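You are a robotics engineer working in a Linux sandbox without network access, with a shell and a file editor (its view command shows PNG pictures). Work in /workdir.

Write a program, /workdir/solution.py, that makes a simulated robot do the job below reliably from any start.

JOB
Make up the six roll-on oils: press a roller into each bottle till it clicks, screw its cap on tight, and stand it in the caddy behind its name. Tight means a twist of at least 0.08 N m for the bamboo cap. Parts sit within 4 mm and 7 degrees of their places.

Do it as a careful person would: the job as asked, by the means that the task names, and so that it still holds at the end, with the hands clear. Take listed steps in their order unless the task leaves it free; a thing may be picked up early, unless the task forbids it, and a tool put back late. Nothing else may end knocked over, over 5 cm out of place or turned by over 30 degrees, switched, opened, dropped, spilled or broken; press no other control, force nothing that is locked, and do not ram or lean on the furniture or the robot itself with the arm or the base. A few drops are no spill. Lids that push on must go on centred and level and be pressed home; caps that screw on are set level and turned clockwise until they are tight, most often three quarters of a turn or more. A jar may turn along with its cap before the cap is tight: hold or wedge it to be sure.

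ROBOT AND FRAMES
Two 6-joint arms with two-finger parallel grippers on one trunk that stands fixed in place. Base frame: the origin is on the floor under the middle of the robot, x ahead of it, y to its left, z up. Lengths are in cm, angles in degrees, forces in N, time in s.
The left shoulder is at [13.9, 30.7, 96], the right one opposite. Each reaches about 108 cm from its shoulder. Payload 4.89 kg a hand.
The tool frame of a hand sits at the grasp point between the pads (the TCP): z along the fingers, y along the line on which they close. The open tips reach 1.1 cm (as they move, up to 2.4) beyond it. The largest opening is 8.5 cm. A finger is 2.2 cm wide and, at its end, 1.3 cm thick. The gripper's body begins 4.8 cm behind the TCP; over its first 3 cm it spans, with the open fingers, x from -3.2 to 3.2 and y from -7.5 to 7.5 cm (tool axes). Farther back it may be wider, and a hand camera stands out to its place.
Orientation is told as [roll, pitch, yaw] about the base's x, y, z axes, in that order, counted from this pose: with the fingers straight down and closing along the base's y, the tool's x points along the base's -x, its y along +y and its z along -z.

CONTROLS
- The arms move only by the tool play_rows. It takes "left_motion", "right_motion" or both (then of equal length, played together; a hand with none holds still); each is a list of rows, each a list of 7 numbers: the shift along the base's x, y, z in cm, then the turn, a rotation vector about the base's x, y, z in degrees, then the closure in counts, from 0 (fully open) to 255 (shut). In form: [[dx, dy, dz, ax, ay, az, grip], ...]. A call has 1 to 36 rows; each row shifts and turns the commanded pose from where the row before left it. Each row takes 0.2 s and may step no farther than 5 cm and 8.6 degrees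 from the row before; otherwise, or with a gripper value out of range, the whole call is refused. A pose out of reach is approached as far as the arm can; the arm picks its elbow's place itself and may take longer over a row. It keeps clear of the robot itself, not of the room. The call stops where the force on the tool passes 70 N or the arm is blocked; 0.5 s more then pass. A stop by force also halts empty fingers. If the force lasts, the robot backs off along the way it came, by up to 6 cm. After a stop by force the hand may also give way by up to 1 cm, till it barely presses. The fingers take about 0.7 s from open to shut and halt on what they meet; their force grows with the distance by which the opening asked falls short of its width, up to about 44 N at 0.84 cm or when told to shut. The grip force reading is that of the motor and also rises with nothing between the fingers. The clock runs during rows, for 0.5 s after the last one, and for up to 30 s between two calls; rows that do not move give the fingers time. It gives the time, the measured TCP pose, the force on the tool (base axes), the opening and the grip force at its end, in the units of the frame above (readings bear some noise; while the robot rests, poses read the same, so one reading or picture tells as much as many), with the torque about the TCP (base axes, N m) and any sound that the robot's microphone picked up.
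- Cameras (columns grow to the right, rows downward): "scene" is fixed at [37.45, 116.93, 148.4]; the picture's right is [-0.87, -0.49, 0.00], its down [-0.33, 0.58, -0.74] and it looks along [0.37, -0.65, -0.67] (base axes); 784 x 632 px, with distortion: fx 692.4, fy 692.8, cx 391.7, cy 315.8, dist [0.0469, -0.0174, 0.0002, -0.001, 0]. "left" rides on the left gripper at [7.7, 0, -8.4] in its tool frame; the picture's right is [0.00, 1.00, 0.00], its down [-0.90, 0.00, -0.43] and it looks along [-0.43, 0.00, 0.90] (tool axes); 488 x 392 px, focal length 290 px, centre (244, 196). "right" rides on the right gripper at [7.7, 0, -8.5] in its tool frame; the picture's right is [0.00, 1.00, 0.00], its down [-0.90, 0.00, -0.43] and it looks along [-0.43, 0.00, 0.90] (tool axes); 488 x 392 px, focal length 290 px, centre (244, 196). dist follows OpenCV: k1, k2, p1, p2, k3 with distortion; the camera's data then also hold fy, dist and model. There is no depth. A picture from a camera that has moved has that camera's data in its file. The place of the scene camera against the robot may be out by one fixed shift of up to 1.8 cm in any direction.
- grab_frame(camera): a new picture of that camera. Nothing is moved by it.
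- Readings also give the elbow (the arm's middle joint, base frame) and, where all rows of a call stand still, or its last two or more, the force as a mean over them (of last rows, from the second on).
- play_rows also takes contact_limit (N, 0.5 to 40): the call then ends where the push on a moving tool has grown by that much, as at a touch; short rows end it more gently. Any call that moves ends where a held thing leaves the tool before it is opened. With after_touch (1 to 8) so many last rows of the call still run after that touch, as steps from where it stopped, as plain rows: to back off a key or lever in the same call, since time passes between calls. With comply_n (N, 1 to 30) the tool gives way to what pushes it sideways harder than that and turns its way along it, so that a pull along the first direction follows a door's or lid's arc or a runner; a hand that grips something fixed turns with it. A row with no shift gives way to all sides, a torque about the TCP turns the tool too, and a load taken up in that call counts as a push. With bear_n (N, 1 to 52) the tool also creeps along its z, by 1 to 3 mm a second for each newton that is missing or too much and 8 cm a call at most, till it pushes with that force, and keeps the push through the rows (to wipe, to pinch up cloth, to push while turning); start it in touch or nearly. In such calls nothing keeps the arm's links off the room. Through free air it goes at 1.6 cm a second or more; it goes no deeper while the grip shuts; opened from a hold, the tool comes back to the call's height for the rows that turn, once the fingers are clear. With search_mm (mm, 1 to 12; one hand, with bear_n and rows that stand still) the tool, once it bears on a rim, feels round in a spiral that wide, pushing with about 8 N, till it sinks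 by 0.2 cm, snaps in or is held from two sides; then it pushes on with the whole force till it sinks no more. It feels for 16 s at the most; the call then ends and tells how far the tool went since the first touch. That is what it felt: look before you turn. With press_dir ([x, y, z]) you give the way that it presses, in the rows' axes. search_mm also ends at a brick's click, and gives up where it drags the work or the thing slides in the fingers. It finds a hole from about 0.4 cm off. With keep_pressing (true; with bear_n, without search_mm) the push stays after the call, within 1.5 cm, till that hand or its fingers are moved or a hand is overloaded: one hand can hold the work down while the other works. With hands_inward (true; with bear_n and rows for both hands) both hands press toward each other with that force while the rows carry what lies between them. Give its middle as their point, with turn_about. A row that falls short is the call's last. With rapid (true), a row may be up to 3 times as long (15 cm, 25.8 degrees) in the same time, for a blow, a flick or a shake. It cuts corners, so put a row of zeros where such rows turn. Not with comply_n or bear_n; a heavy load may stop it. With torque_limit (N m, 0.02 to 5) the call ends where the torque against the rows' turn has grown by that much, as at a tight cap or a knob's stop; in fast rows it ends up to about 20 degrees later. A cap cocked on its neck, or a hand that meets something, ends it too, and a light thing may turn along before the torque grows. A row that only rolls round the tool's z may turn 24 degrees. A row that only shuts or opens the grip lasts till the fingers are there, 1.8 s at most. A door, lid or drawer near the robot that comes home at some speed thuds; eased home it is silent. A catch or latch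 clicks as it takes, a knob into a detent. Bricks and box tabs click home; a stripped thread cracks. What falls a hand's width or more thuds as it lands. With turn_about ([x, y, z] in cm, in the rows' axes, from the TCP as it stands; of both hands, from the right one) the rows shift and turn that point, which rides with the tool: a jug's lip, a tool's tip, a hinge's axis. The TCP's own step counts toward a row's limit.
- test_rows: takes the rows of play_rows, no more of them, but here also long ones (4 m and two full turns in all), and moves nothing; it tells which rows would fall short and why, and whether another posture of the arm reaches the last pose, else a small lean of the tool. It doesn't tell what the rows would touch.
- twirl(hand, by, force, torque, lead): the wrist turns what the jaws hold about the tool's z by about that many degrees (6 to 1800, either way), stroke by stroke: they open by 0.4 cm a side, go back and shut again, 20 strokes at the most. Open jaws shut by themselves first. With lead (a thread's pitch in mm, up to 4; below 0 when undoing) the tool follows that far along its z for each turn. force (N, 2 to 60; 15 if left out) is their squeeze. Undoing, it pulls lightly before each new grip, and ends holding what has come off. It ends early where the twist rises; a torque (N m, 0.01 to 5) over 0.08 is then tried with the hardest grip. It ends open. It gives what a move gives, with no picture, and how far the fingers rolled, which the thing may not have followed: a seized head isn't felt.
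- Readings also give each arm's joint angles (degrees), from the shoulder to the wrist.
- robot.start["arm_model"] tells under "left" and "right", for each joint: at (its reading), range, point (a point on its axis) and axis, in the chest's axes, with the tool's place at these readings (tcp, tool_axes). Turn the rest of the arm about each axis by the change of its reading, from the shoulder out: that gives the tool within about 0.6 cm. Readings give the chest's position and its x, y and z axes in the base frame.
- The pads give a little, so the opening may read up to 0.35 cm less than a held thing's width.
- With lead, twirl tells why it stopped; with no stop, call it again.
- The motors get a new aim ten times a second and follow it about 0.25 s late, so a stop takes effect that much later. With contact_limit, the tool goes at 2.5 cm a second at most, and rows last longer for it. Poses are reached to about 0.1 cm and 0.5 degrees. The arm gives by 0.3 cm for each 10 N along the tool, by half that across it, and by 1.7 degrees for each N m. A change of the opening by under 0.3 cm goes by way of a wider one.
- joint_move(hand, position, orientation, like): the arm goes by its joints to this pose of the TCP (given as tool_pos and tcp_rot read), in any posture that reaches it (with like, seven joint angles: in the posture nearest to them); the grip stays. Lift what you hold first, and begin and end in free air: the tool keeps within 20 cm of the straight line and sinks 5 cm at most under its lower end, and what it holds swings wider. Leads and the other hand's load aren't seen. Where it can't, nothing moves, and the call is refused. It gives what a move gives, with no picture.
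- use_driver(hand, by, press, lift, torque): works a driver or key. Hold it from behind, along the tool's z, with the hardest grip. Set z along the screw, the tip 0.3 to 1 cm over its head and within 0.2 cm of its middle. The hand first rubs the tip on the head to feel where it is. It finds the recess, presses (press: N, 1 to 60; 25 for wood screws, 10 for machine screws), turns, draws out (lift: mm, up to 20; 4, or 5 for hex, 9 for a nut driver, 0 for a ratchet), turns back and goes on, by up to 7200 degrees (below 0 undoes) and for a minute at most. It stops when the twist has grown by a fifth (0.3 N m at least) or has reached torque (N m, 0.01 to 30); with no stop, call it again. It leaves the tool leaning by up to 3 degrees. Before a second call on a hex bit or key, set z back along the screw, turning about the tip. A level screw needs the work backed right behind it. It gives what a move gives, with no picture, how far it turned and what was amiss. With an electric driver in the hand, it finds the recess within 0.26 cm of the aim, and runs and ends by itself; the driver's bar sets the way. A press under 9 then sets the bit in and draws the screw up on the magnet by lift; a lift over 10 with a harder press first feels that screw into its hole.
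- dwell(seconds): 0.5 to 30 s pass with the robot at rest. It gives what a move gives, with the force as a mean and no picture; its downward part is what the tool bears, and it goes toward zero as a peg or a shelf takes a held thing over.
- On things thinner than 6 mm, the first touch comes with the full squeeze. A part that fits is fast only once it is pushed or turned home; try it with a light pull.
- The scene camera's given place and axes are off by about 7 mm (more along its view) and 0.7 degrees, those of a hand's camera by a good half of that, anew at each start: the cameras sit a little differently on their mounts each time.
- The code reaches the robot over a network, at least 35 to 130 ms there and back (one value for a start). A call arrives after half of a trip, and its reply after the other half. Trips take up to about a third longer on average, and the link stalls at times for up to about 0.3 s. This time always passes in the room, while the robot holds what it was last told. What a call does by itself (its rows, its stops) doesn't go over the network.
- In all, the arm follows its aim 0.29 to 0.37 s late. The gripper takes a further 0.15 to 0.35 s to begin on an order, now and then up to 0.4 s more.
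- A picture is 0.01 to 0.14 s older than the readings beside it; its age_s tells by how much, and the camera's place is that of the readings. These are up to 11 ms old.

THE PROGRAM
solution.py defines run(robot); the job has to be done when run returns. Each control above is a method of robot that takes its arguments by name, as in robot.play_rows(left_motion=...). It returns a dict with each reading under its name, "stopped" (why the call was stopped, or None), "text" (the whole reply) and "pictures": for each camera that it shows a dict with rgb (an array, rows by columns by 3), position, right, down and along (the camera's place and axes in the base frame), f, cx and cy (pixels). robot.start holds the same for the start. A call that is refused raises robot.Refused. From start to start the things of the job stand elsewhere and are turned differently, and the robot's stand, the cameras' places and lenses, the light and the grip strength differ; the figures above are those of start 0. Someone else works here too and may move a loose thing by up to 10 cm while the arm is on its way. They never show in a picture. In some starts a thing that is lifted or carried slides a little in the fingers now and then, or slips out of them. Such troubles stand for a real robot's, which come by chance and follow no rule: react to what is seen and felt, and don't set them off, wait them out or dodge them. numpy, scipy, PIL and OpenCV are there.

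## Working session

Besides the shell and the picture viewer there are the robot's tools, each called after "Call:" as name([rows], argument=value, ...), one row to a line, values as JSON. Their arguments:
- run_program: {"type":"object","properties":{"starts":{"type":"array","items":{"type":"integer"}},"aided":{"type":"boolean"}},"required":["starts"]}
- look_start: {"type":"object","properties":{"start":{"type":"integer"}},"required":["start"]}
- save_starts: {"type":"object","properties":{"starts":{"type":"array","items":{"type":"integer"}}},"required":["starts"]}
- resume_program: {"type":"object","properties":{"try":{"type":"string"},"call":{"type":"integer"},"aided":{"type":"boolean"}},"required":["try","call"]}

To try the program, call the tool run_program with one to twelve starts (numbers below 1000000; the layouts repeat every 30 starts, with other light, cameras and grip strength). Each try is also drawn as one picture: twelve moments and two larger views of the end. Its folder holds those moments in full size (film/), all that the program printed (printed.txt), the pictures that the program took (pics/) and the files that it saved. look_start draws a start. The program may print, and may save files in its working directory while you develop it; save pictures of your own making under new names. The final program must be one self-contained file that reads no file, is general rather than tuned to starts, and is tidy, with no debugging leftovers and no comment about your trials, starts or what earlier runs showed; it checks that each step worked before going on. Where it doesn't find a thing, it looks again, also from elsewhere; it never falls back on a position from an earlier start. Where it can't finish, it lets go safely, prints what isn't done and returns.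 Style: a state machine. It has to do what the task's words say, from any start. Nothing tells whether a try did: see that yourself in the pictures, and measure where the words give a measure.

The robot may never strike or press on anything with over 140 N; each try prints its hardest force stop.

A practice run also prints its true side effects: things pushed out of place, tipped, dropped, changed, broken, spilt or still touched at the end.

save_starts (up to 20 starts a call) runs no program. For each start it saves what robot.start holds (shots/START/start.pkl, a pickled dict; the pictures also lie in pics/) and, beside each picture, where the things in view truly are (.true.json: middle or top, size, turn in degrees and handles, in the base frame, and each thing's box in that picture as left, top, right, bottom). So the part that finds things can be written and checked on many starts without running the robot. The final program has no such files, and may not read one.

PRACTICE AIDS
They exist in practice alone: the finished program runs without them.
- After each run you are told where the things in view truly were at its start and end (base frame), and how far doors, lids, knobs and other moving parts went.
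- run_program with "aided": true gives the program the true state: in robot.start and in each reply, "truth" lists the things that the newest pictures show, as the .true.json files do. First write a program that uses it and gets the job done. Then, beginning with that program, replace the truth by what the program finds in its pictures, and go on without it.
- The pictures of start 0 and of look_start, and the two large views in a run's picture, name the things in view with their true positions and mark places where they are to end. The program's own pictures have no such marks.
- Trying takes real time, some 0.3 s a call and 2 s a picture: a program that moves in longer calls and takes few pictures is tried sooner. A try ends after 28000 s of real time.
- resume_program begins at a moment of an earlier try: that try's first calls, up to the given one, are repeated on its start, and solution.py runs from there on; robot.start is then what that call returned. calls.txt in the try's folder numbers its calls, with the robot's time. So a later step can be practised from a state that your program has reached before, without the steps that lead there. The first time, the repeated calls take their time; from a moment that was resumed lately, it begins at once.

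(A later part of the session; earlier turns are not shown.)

View /workdir/runs/027_start164/film.png

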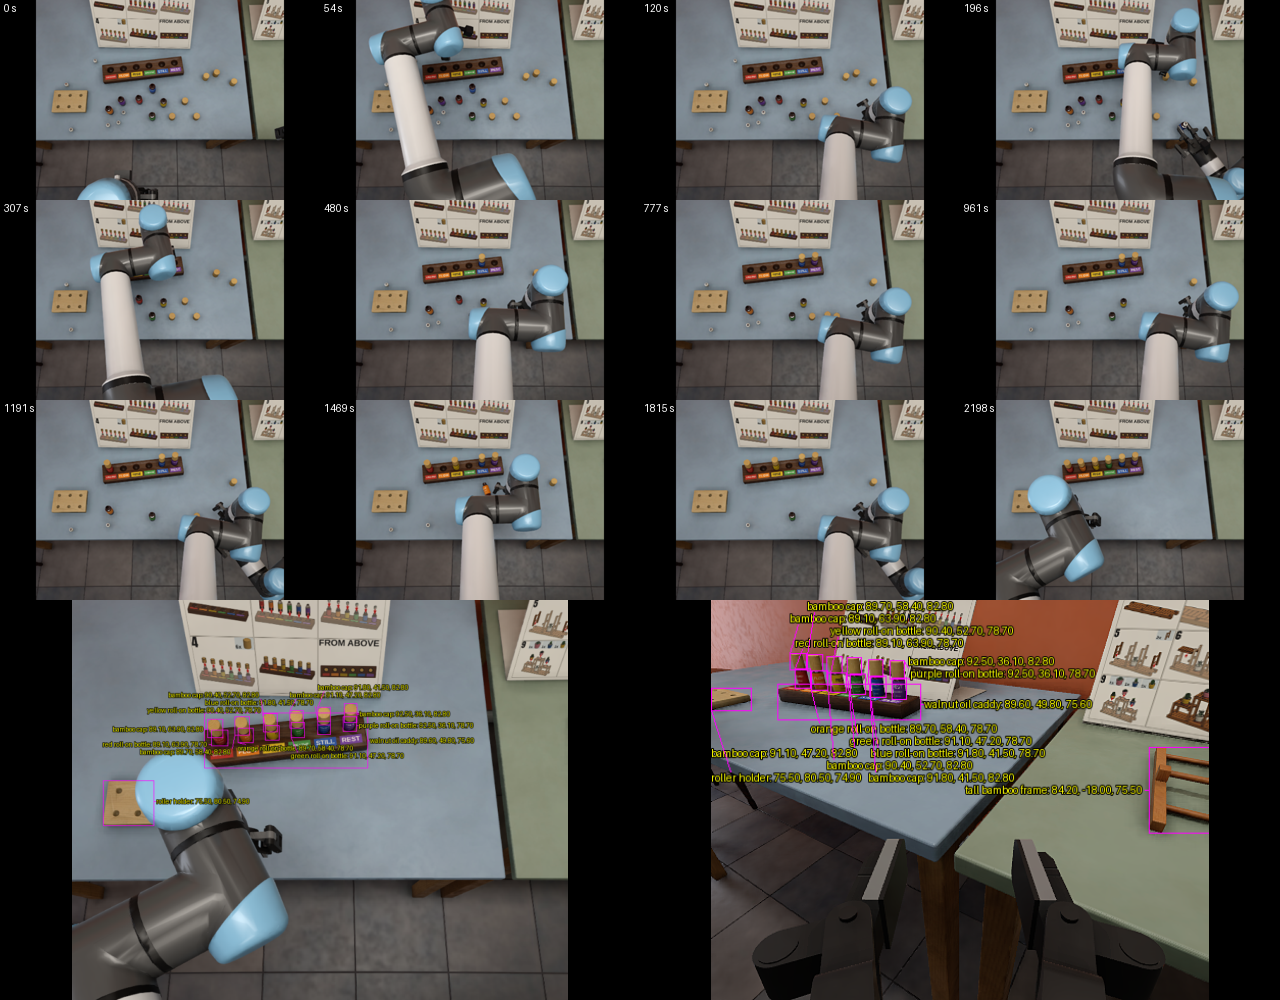

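```bash
cd /workdir && cat src/b_vision.py
```

```text
# ------------------------------------------------------------------------------------------ vision

# Mean and spread of red over green, green over blue and lightness: log ratios, counted from the table's.
COLOURS = {
    "table": ((0.0, 0.0, -0.1), (0.04, 0.04, 0.3)),
    "white": ((0.115, 0.115, -0.1), (0.05, 0.05, 0.45)),
    "wood": ((0.3, 0.56, -0.4), (0.07, 0.13, 0.6)),
    "walnut": ((0.48, 0.38, -0.9), (0.08, 0.08, 0.35)),
    "glass": ((0.23, 0.07, -1.5), (0.3, 0.18, 0.55)),
    "red": ((1.2, 0.18, -0.6), (0.25, 0.15, 0.5)),
    "orange": ((0.7, 1.0, -0.4), (0.14, 0.35, 0.6)),
    "yellow": ((0.3, 1.45, -0.4), (0.1, 0.33, 0.6)),
    "green": ((-0.5, 0.72, -0.6), (0.2, 0.2, 0.6)),
    "blue": ((-0.35, -0.55, -0.6), (0.16, 0.18, 0.6)),
    "purple": ((0.52, -0.62, -0.4), (0.18, 0.18, 0.6)),
}

# How well an outline must fit to be believed, and how well an upright one must for no other pose to be tried.
FAIR_FIT = {"roller": 0.45, "cap": 0.4, "bottle": 0.26, "oil": 0.28, "caddy": 0.4}
SURE_FIT = {"roller": 0.76, "cap": 0.68, "bottle": 0.52, "oil": 0.55}


def camera_pose(picture, mount):
    """Place and axes of the hand camera, set right by the error of its mount."""
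    u, _, v = np.linalg.svd(np.array([picture["right"], picture["down"], picture["along"]]).T)
    axes = u @ v
    return picture["position"] + axes @ mount[:3], axes @ Rotation.from_rotvec(mount[3:], degrees=True).as_matrix()


def camera_rays(picture, pixels):
    flat = (pixels + 0.5 - [picture["cx"], picture["cy"]]) / picture["f"]
    return np.concatenate([flat, np.ones_like(flat[..., :1])], -1)


def calibrate(pictures):
    """The mount error that makes matched features agree, and the places of these features."""
    sift, features = cv2.SIFT_create(contrastThreshold=0.02), []
    for picture in pictures:
        grey = cv2.cvtColor(picture["rgb"], cv2.COLOR_RGB2GRAY)
        clear = np.full(grey.shape, 255, np.uint8)
        clear[235:, :160] = clear[235:, 328:] = clear[370:] = 0
        keys, descriptors = sift.detectAndCompute(grey, clear)
        if len(keys) > 1:
            features.append((picture, camera_rays(picture, np.array([key.pt for key in keys]) - 0.25), descriptors))
    pairs = [(i, j, features[i][1][best.queryIdx], features[j][1][best.trainIdx])
             for i, j in combinations(range(len(features)), 2)
             for best, second in cv2.BFMatcher().knnMatch(features[i][2], features[j][2], k=2)
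             if best.distance < 0.75 * second.distance]
    if len(pairs) < 20:
        raise Mishap("the pictures show too little")
    first, second, ray_a, ray_b = map(np.array, zip(*pairs))

    def triangulate(mount):
        eyes, axes = map(np.array, zip(*[camera_pose(feature[0], mount) for feature in features]))
        a, b = np.einsum("nij,nj->ni", axes[first], ray_a), np.einsum("nij,nj->ni", axes[second], ray_b)
        base = eyes[second] - eyes[first]
        line_a = np.einsum("nij,ni->nj", axes[first], np.cross(base, b))
        line_b = np.einsum("nij,ni->nj", axes[second], np.cross(base, a))
        miss = (line_a * ray_a).sum(1) / np.sqrt((line_a ** 2 + line_b ** 2)[:, :2].sum(1)) * pictures[0]["f"]
        normal = np.cross(a, b)
        depth = (np.cross(base, b) * normal).sum(1) / ((normal ** 2).sum(1) + 1e-12)
        return miss, depth, eyes[first] + depth[:, None] * a

    mount = np.zeros(6)
    miss, depth, _ = triangulate(mount)
    sound = (np.abs(miss) < 12) & (depth > 8) & (depth < 150)
    for scale in (3.0, 1.0, 0.4):
        mount = least_squares(lambda m: np.r_[triangulate(m)[0][sound], m / 2], mount,
                              loss="cauchy", f_scale=scale).x
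    miss, _, points = triangulate(mount)
    return mount, points[sound & (np.abs(miss) < 1)]


def in_work_area(points):
    x, y = points[..., 0], points[..., 1]
    return (x > WORK_AREA[0]) & (x < WORK_AREA[1]) & (y > WORK_AREA[2]) & (y < WORK_AREA[3])


class View:
    """A picture of the hand camera as one map for each colour; NaN where the given shapes hide the scene."""

    def __init__(self, picture, shapes, mount, table):
        self.eye, self.axes = camera_pose(picture, mount)
        self.focal, self.centre = picture["f"], np.array([picture["cx"], picture["cy"]]) - 0.5
        height, width = picture["rgb"].shape[:2]
        hidden = np.zeros((height, width), np.uint8)
        for shape in shapes:
            cv2.fillConvexPoly(hidden, cv2.convexHull(self.project(shape).astype(np.int32)), 1)
        hidden = cv2.dilate(hidden, np.ones((7, 7))) > 0
        rays = camera_rays(picture, np.stack(np.meshgrid(np.arange(width), np.arange(height)), -1)) @ self.axes.T
        ground = self.eye + rays * (table - self.eye[2]) / np.minimum(rays[..., 2:], -1e-3)
        tint = self.tint(picture["rgb"], in_work_area(ground) & ~hidden)
        cost = np.array([(((tint - mean) / spread) ** 2 + 2 * np.log(spread)).sum(-1)
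                         for mean, spread in np.float32(list(COLOURS.values()))])
        cost[0, picture["rgb"].min(-1) > 245] = np.inf  # glare is never the table
        share = np.exp((cost.min(0) - cost) / 2)
        share /= share.sum(0)
        maps = dict(zip(COLOURS, share))
        wood = cv2.dilate(maps["wood"], cv2.getStructuringElement(cv2.MORPH_CROSS, (3, 3)))
        maps["cap"] = np.maximum(wood, ndimage.binary_erosion(ndimage.binary_fill_holes(wood > 0.5)))
        maps["roller"] = maps["white"]
        maps["oil"] = 1 - maps["table"]
        maps["bottle"] = maps["oil"] - maps["wood"] / 2
        maps["dark"] = sum(maps[name] for name in OILS + ("glass", "walnut"))
        self.maps = {name: np.where(hidden, np.nan, values) for name, values in maps.items()}

    @staticmethod
    def tint(rgb, area):
        """The colour of each pixel against that of the table nearby, which is the bluest large surface."""
        red, green, blue = np.log(cv2.GaussianBlur(rgb.astype(np.float32), (0, 0), 0.7) + 6).transpose(2, 0, 1)
        values = np.dstack([red - green, green - blue, (red + green + blue) / 3])
        sample = values[area if area.any() else ~area]
        sample = sample[sample[:, 2] > np.median(sample[:, 2]) - 0.5]
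        warmth = sample[:, 0] + sample[:, 1]
        table = np.median(sample[np.abs(warmth - np.percentile(warmth, 25)) < 0.1], 0)
        for limit, reach in ((0.1, 5), (0.06, 2)):
            tint = values - table
            bare = area & (np.abs(tint[..., :2]).max(-1) < limit) & (tint[..., 2] > -0.5)
            sums = np.dstack([values, np.ones_like(red)]) * bare[..., None]
            sums = cv2.resize(sums, None, fx=0.125, fy=0.125, interpolation=cv2.INTER_AREA)
            sums = cv2.resize(cv2.GaussianBlur(sums, (0, 0), reach), red.shape[::-1])
            table = (sums[..., :3] + 0.01 * table) / (sums[..., 3:] + 0.01)
        return values - table

    def project(self, points):
        local = (points - self.eye) @ self.axes
        return local[..., :2] / np.maximum(local[..., 2:], 0.1) * self.focal + self.centre

    def sample(self, name, points):
        pixels = np.moveaxis(self.project(points)[..., ::-1], -1, 0)
        return ndimage.map_coordinates(self.maps[name], pixels, order=1, cval=np.nan)

    def sees(self, part):
        return np.isfinite(self.sample("table", part.surface())).mean() > 0.9

    def outline(self, pieces, name, blur):
        """How well the outline of these pieces follows the edge of a colour, from -1 to 1."""
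        shapes = [self.project(piece) for piece in pieces]
        sigma = blur * self.focal / np.linalg.norm(pieces[0][0] - self.eye)
        every = np.vstack(shapes)
        low = np.maximum(every.min(0) - 2.5 * sigma, 0).astype(int)
        high = np.maximum(every.max(0) + 2.5 * sigma + 2, 0).astype(int)
        patch = self.maps[name][low[1]:high[1], low[0]:high[0]]
        if not patch.size:
            return 0.0
        mask = np.zeros((2 * patch.shape[0], 2 * patch.shape[1]), np.uint8)
        for shape in shapes:
            corners = np.round((shape - low + 0.25) * 32).astype(np.int32)
            cv2.fillConvexPoly(mask, cv2.convexHull(corners), 255, cv2.LINE_8, 4)
        mask = cv2.resize(mask, patch.shape[::-1], interpolation=cv2.INTER_AREA).astype(np.float32)
        weight = mask - cv2.GaussianBlur(mask, (0, 0), sigma)
        return np.nansum(weight * (patch - 0.5)) / (np.abs(weight).sum() / 2 + 1)


def average(values, axis=None, least=1):
    """The mean of the values that aren't NaN; zero where there are too few."""
    count = np.isfinite(values).sum(axis)
    return np.nansum(values, axis) / np.maximum(count, 1) * (count >= least)


def vote(views, name, points, least=2):
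    """The share of the views that show a colour at each point."""
    return average(np.array([view.sample(name, points) for view in views]), 0, least)


def is_absent(part, views):
    """Whether the views show the bare table where the part should hide it."""
    core = part.rings([(LENGTH[part.kind] * share, 0.3) for share in (0.35, 0.5, 0.65)], 6)
    return average(np.array([view.sample("table", core) for view in views]), least=12) > 0.4


def shows_cap(oil, views):
    return vote(views, "cap", oil.rings([(LENGTH["oil"] - 1.2, 0.4)], 6), 1).mean() > 0.5


def outline_score(part, views, blur):
    pieces = part.pieces()
    outlines = [(pieces, part.kind)] + [(pieces[1:], "cap")] * (part.kind == "oil")
    return np.mean([view.outline(*outline, blur) for view in views for outline in outlines])


def fit_part(part, views, steps, levels, blur=0.25):
    """Shift and turn a part (steps in x, y, z, bearing and tilt) till its outline fits the views best."""
    def posed(pose):
        return replace(part, middle=pose[:3], axis=turn(Z, pose[3]) @ turn(Y, pose[4]) @ Z)

    start = [*part.middle, bearing(part.axis), part.tilt]
    pose, fit = climb(lambda pose: outline_score(posed(pose), views, blur), start, steps, levels)
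    return posed(pose), fit


def best_fit(fits):
    return max(fits, key=lambda fit: fit[1])


def label_colour(part, views):
    """The colour of a bottle's label, or "" where none shows."""
    heights = np.linspace(2.2, 4.8, 4)
    points = part.rings([(height, RADIUS[part.kind]) for height in heights])
    normals = (points - np.repeat(part.at(heights), len(points) // len(heights), 0)) / RADIUS[part.kind]
    facing = np.array([np.maximum(normals @ unit(view.eye - part.middle), 0) ** 2 for view in views])
    shares = {colour: np.array([view.sample(colour, points) for view in views]) for colour in OILS}
    colour = max(OILS, key=lambda name: np.nansum(shares[name] * facing))
    return colour if np.nansum(shares[colour] * facing) > 0.15 * facing[np.isfinite(shares[colour])].sum() else ""


def wooden_end_up(part, views):
    """A cap looks the same either way round but for its end faces, of which the top alone is wooden."""
    evidence = 0.0
    for view, (height, sign) in product(views, ((0, -1), (LENGTH[part.kind], 1))):
        facing = sign * part.axis @ unit(view.eye - part.at(height))
        if facing > 0.2:
            evidence += sign * facing * average(view.sample("wood", part.rings([(height, 0.4)], 8)) - 0.5)
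    return part if evidence >= 0 else replace(part, axis=-part.axis)


def fit_caddy(caddy, views, free_height):
    """Lay the six name plates onto their colours. Gives the caddy and how well they fit."""
    half_long, half_wide = np.array(NAME_SIZE) / 2
    ends, sides = lattice((-1, 1), np.linspace(-0.6, 0.6, 4)), lattice(np.linspace(-1.9, 1.9, 5), (-1, 1))
    offsets = np.linspace(-0.88, 0.88, 18)
    along, across = np.array([np.vstack([ends * [half_long + offset, 1], sides * [1, half_wide + offset]])
                              for offset in offsets]).T

    def posed(pose):
        return replace(caddy, top=pose[:3], yaw=pose[3])

    def borders(pose):
        plates = {colour: posed(pose).place(slot(colour) + along, NAME_ROW + across) for colour in OILS}
        return np.array([view.sample(colour, points) for view in views for colour, points in plates.items()])

    pose, fit = np.r_[caddy.top, caddy.yaw], 0.0
    for blur in (1.5, 0.35):
        weights = -np.sign(offsets) * np.exp(-(offsets / blur) ** 2) * np.minimum(np.abs(offsets), 0.3)
        weights /= weights[weights > 0].sum()
        seen = np.isfinite(borders(pose).sum(-1))
        pose, fit = climb(lambda p: average(borders(p)[seen] @ weights, least=30), pose,
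                          np.array([0.3, 0.3, 0.15 * free_height, 1.2]) * blur, 4)
    return posed(pose), fit


class Scene:
    """What is known of the table and the things on it."""
    CELL = 0.25

    def __init__(self):
        spans = np.arange(*WORK_AREA[:2], self.CELL), np.arange(*WORK_AREA[2:], self.CELL)
        self.grid = lattice(*spans, [0.0]).reshape(len(spans[0]), len(spans[1]), 3)
        self.table, self.edge = USUAL_TABLE_HEIGHT, WORK_AREA[0]
        self.inland = np.zeros(self.grid.shape[:2])  # how far each cell is from the table's edge
        self.card = np.zeros((0, 3))
        self.caddy = self.board = None
        self.gauged = False  # whether the table's height is known by touch
        self.parts = []  # the loose ones
        self.work = None  # the bottle in the vise, at the size that it has with its cap
        self.stowed = []  # the colours of the oils in the caddy

    def find_table(self, features):
        """The level that holds most features is the caddy's top, with its lettering."""
        heights = features[in_work_area(features), 2]
        level = max(heights, key=lambda height: (np.abs(heights - height) < 0.3).sum())
        self.table = np.median(heights[np.abs(heights - level) < 0.5]) - CADDY_SIZE[2]

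    def find_card(self, features):
        """The face of the instruction card is the plane that holds most of the high features."""
        high = features[(features[:, 2] > self.table + 4) & (features[:, 1] > WORK_AREA[2])]
        if len(high) < 20:
            return
        terms = np.c_[high[:, 1:], np.ones(len(high))]
        triples = np.random.default_rng(0).integers(len(high), size=(200, 3))
        planes = [np.linalg.lstsq(terms[triple], high[triple, 0], rcond=None)[0] for triple in triples]
        on = max((np.abs(terms @ plane - high[:, 0]) < 0.6 for plane in planes), key=np.sum)
        plane = np.linalg.lstsq(terms[on], high[on, 0], rcond=None)[0]
        left, right = np.percentile(high[on, 1], [1, 99])
        face = lattice(np.arange(left - 5, right + 5), np.arange(self.table, self.table + 34))
        self.card = np.c_[face @ plane[:2] + plane[2], face]

    def shift_up(self, rise):
        self.table, self.card = self.table + rise, self.card + Z * rise
        for block in filter(None, (self.caddy, self.board)):
            block.top = block.top + Z * rise
        self.parts = [replace(part, middle=part.middle + Z * rise, floor=part.floor + rise) for part in self.parts]

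    def plane(self, height):
        return self.grid + np.multiply.outer(self.table + height, Z)

    def cell(self, point):
        index = np.round((point[:2] - self.grid[0, 0, :2]) / self.CELL).astype(int)
        return tuple(np.clip(index, 0, np.array(self.grid.shape[:2]) - 1))

    def largest_patch(self, votes, smooth):
        """The cells of the largest connected patch of high votes."""
        labels, count = ndimage.label(ndimage.gaussian_filter(votes, smooth / self.CELL) > 0.5)
        return labels == 1 + np.argmax(np.bincount(labels.ravel())[1:]) if count else labels > 0

    def find_board(self, views):
        votes = vote(views, "wood", self.plane(BOARD_HEIGHT), 1)
        points = self.grid[self.largest_patch(ndimage.grey_opening(votes, 15), 0.3)][:, :2]
        if len(points) * self.CELL ** 2 < 40:
            return None
        middle, sides, yaw = cv2.minAreaRect(points.astype(np.float32))
        return Block(np.array([*middle, self.table + BOARD_HEIGHT]), yaw, (*sides, BOARD_HEIGHT))

    def guess_caddy(self, views):
        """The place and yaw at which the six name plates lie best on their colours."""
        points = self.plane(CADDY_SIZE[2])[::2, ::2]
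        votes = {colour: ndimage.gaussian_filter(vote(views, colour, points, 1), 2.5) for colour in OILS}

        def match(yaw):
            caddy = Block(np.zeros(3), yaw, CADDY_SIZE)
            shifts = {colour: -caddy.place(slot(colour), NAME_ROW)[:2] / (2 * self.CELL) for colour in OILS}
            return sum(ndimage.shift(votes[colour], shifts[colour], order=1) for colour in OILS)

        yaw = max(range(0, 360, 2), key=lambda yaw: match(yaw).max())
        return Block(points.reshape(-1, 3)[match(yaw).argmax()], yaw, CADDY_SIZE)

    def find_edges(self, views):
        """Lay straight lines along the table's near and right edges."""
        bare = self.largest_patch(vote(views, "table", self.plane(0), 1), 0.3)
        rows, columns = np.indices(bare.shape)
        near = np.polyval(siegelslopes(bare.argmax(0)), columns)
        right = np.polyval(siegelslopes(bare.argmax(1)), rows)
        top = (rows >= near) & (columns >= right)
        self.inland = ndimage.distance_transform_edt(np.pad(top, 1))[1:-1, 1:-1] * self.CELL
        self.edge = self.grid[top][:, 0].min()

    def find_fixtures(self, views):
        """Find the caddy, the board and the table's edges. Tells whether the caddy was found."""
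        caddy, fit = fit_caddy(self.guess_caddy(views), views, not self.gauged)
        if fit < FAIR_FIT["caddy"]:
            return False
        self.caddy, self.table = caddy, caddy.top[2] - CADDY_SIZE[2]
        self.board = self.find_board(views)
        self.find_edges(views)
        return True

    def in_hole(self, colour):
        """An oil as it is to stand in the caddy."""
        oil = standing("oil", self.caddy.place(slot(colour), HOLE_ROW) - Z * HOLE_DEPTH, colour)
        return replace(oil, floor=self.caddy.top[2])

    def things(self):
        return self.parts + [self.in_hole(colour) for colour in self.stowed] + [self.work] * bool(self.work)

    def obstacles(self, parts):
        """Points on the fixtures and on these parts."""
        return np.vstack([self.card] + [thing.surface() for thing in (self.caddy, self.board, *parts) if thing])

    def ground(self, point):
        """The height of what a part that shows at this point would rest on."""
        if self.caddy.covers(point) or point[2] > self.caddy.top[2]:
            return self.caddy.top[2]
        return self.board.top[2] if self.board and self.board.covers(point) else self.table

    def peaks(self, views, name, height, area):
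        """The places at a height above the table where the views agree on a colour, the best first."""
        points, votes = self.plane(height), np.zeros(area.shape)
        votes[area] = vote(views, name, points[area]) - vote(views, "table", points[area])
        votes = ndimage.gaussian_filter(np.maximum(votes, 0), (0.3 if name == "roller" else 0.6) / self.CELL)
        tops = (votes == ndimage.maximum_filter(votes, 7)) & (votes > 0.25)
        return points[tops][np.argsort(-votes[tops])]

    def candidates(self, views, area, any_capped):
        """Kinds of part, and the places at which they may be. An oil that is on the caddy shows by its cap."""
        from_caddy = self.caddy.distance(self.grid)
        from_board = self.board.distance(self.grid) if self.board else np.inf
        bottles = ("bottle", "oil") if any_capped else ("bottle",)
        yield bottles, self.peaks(views, "dark", 2.0, area & (from_caddy > 0.3))
        for height in (LENGTH["oil"] - 1.5, RADIUS["oil"]) if any_capped else ():
            yield ("oil",), self.peaks(views, "cap", CADDY_SIZE[2] + height, area & (from_caddy < 3))
        yield ("cap",), self.peaks(views, "cap", 1.5, area & (from_caddy > 0.3) & (from_board > 0.3))
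        height = np.where(from_caddy < 0, CADDY_SIZE[2] + 0.6, np.where(from_board < 0, BOARD_HEIGHT + 0.6, 1.0))
        yield ("roller",), self.peaks(views, "roller", height, area)

    def fit_standing(self, kind, point, views):
        ground = self.ground(point)
        feet = [ground]
        if kind == "roller" and self.board and self.board.covers(point):
            feet.append(self.table + BOARD_HOLE_FLOOR)
        guesses = [replace(standing(kind, np.r_[point[:2], foot]), floor=ground) for foot in feet]
        rough, _ = best_fit(fit_part(part, views, (0.4, 0.4, 0, 0, 0), 2, 0.4) for part in guesses)
        return fit_part(rough, views, (0.1, 0.1, 0, 0, 0), 3)

    def fit_fallen(self, kind, point, views):
        """A part may lie on its side or lean on something; a roller may also rest on its ball and its rim."""
        ground = self.ground(point)
        rests = [(90, RADIUS[kind])] + [(135, 0.9)] * (kind == "roller")
        shifts = np.linspace(-0.25, 0.25, 5) * LENGTH[kind]
        guesses = [Part(kind, np.r_[point[:2], ground + height] + heading(yaw) * shift,
                        turn(Z, yaw) @ turn(Y, tilt) @ Z, floor=ground)
                   for (tilt, height), yaw, shift in product(rests, range(0, 360, 15), shifts)]
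        guesses.sort(key=lambda part: -outline_score(part, views[:2], 0.4))
        guesses = guesses[:4] + [replace(part, axis=part.axis * [-1, -1, 1]) for part in guesses[:2]]
        rough, _ = best_fit(fit_part(part, views, (0.3, 0.3, 0, 8, 0), 2) for part in guesses)
        lying, lying_fit = fit_part(rough, views, (0.1, 0.1, 0, 4, 0), 3)
        leaning, leaning_fit = fit_part(lying, views, (0.2, 0.2, 0.2, 4, 6), 3)
        return best_fit([(lying, lying_fit - 0.03), (leaning, leaning_fit - 0.13)])

    def best_views(self, part, views):
        """Up to four near views of a part; those with a known thing in the way are taken only to make up two."""
        views = sorted((view for view in views if view.sees(part)), key=lambda view: apart(view.eye, part.middle))
        offsets = self.obstacles(self.things()) - part.middle
        free = []
        for view in views:
            sight = unit(view.eye - part.middle)
            ahead = offsets[offsets @ sight > 1.5]
            if np.linalg.norm(np.cross(ahead, sight), axis=1).min(initial=9) > RADIUS[part.kind]:
                free.append(view)
        return free[:4] if len(free) > 1 else (free + [view for view in views if view not in free])[:2]

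    def identify(self, kinds, point, views):
        """The part of one of these kinds that the views show near a point, if they show one."""
        views = self.best_views(standing(kinds[0], np.r_[point[:2], self.ground(point)]), views)
        if len(views) < 2:
            return None
        part, fit = best_fit(self.fit_standing(kind, point, views) for kind in kinds)
        if part.kind == "roller" and fit < FAIR_FIT["roller"] - 0.1:
            return None
        if fit < SURE_FIT[part.kind]:
            part, fit = best_fit([(part, fit)] + [self.fit_fallen(kind, point, views) for kind in kinds])
        in_caddy = self.caddy.covers(part.middle, RADIUS[part.kind] - 0.5) and part.middle[2] < self.caddy.top[2]
        if fit < FAIR_FIT[part.kind] or in_caddy or is_absent(part, views):
            return None
        if part.kind == "cap":
            return wooden_end_up(part, views)
        if part.kind == "roller":
            return part
        part.colour = label_colour(part, views)
        return part if part.colour else None

    def detect(self, views, area, any_capped):
        """Add the loose parts that the views show in an area to the known ones."""
        for kinds, points in self.candidates(views, area & (self.inland > 1.2), any_capped):
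            for point in points:
                things = self.things()
                if any(thing.distance(point) < RADIUS[thing.kind] + 0.4 for thing in things):
                    continue
                part = self.identify(kinds, point, views)
                if part and not any(thing.overlaps(part) or thing.colour == part.colour != "" for thing in things):
                    self.parts.append(part)
```

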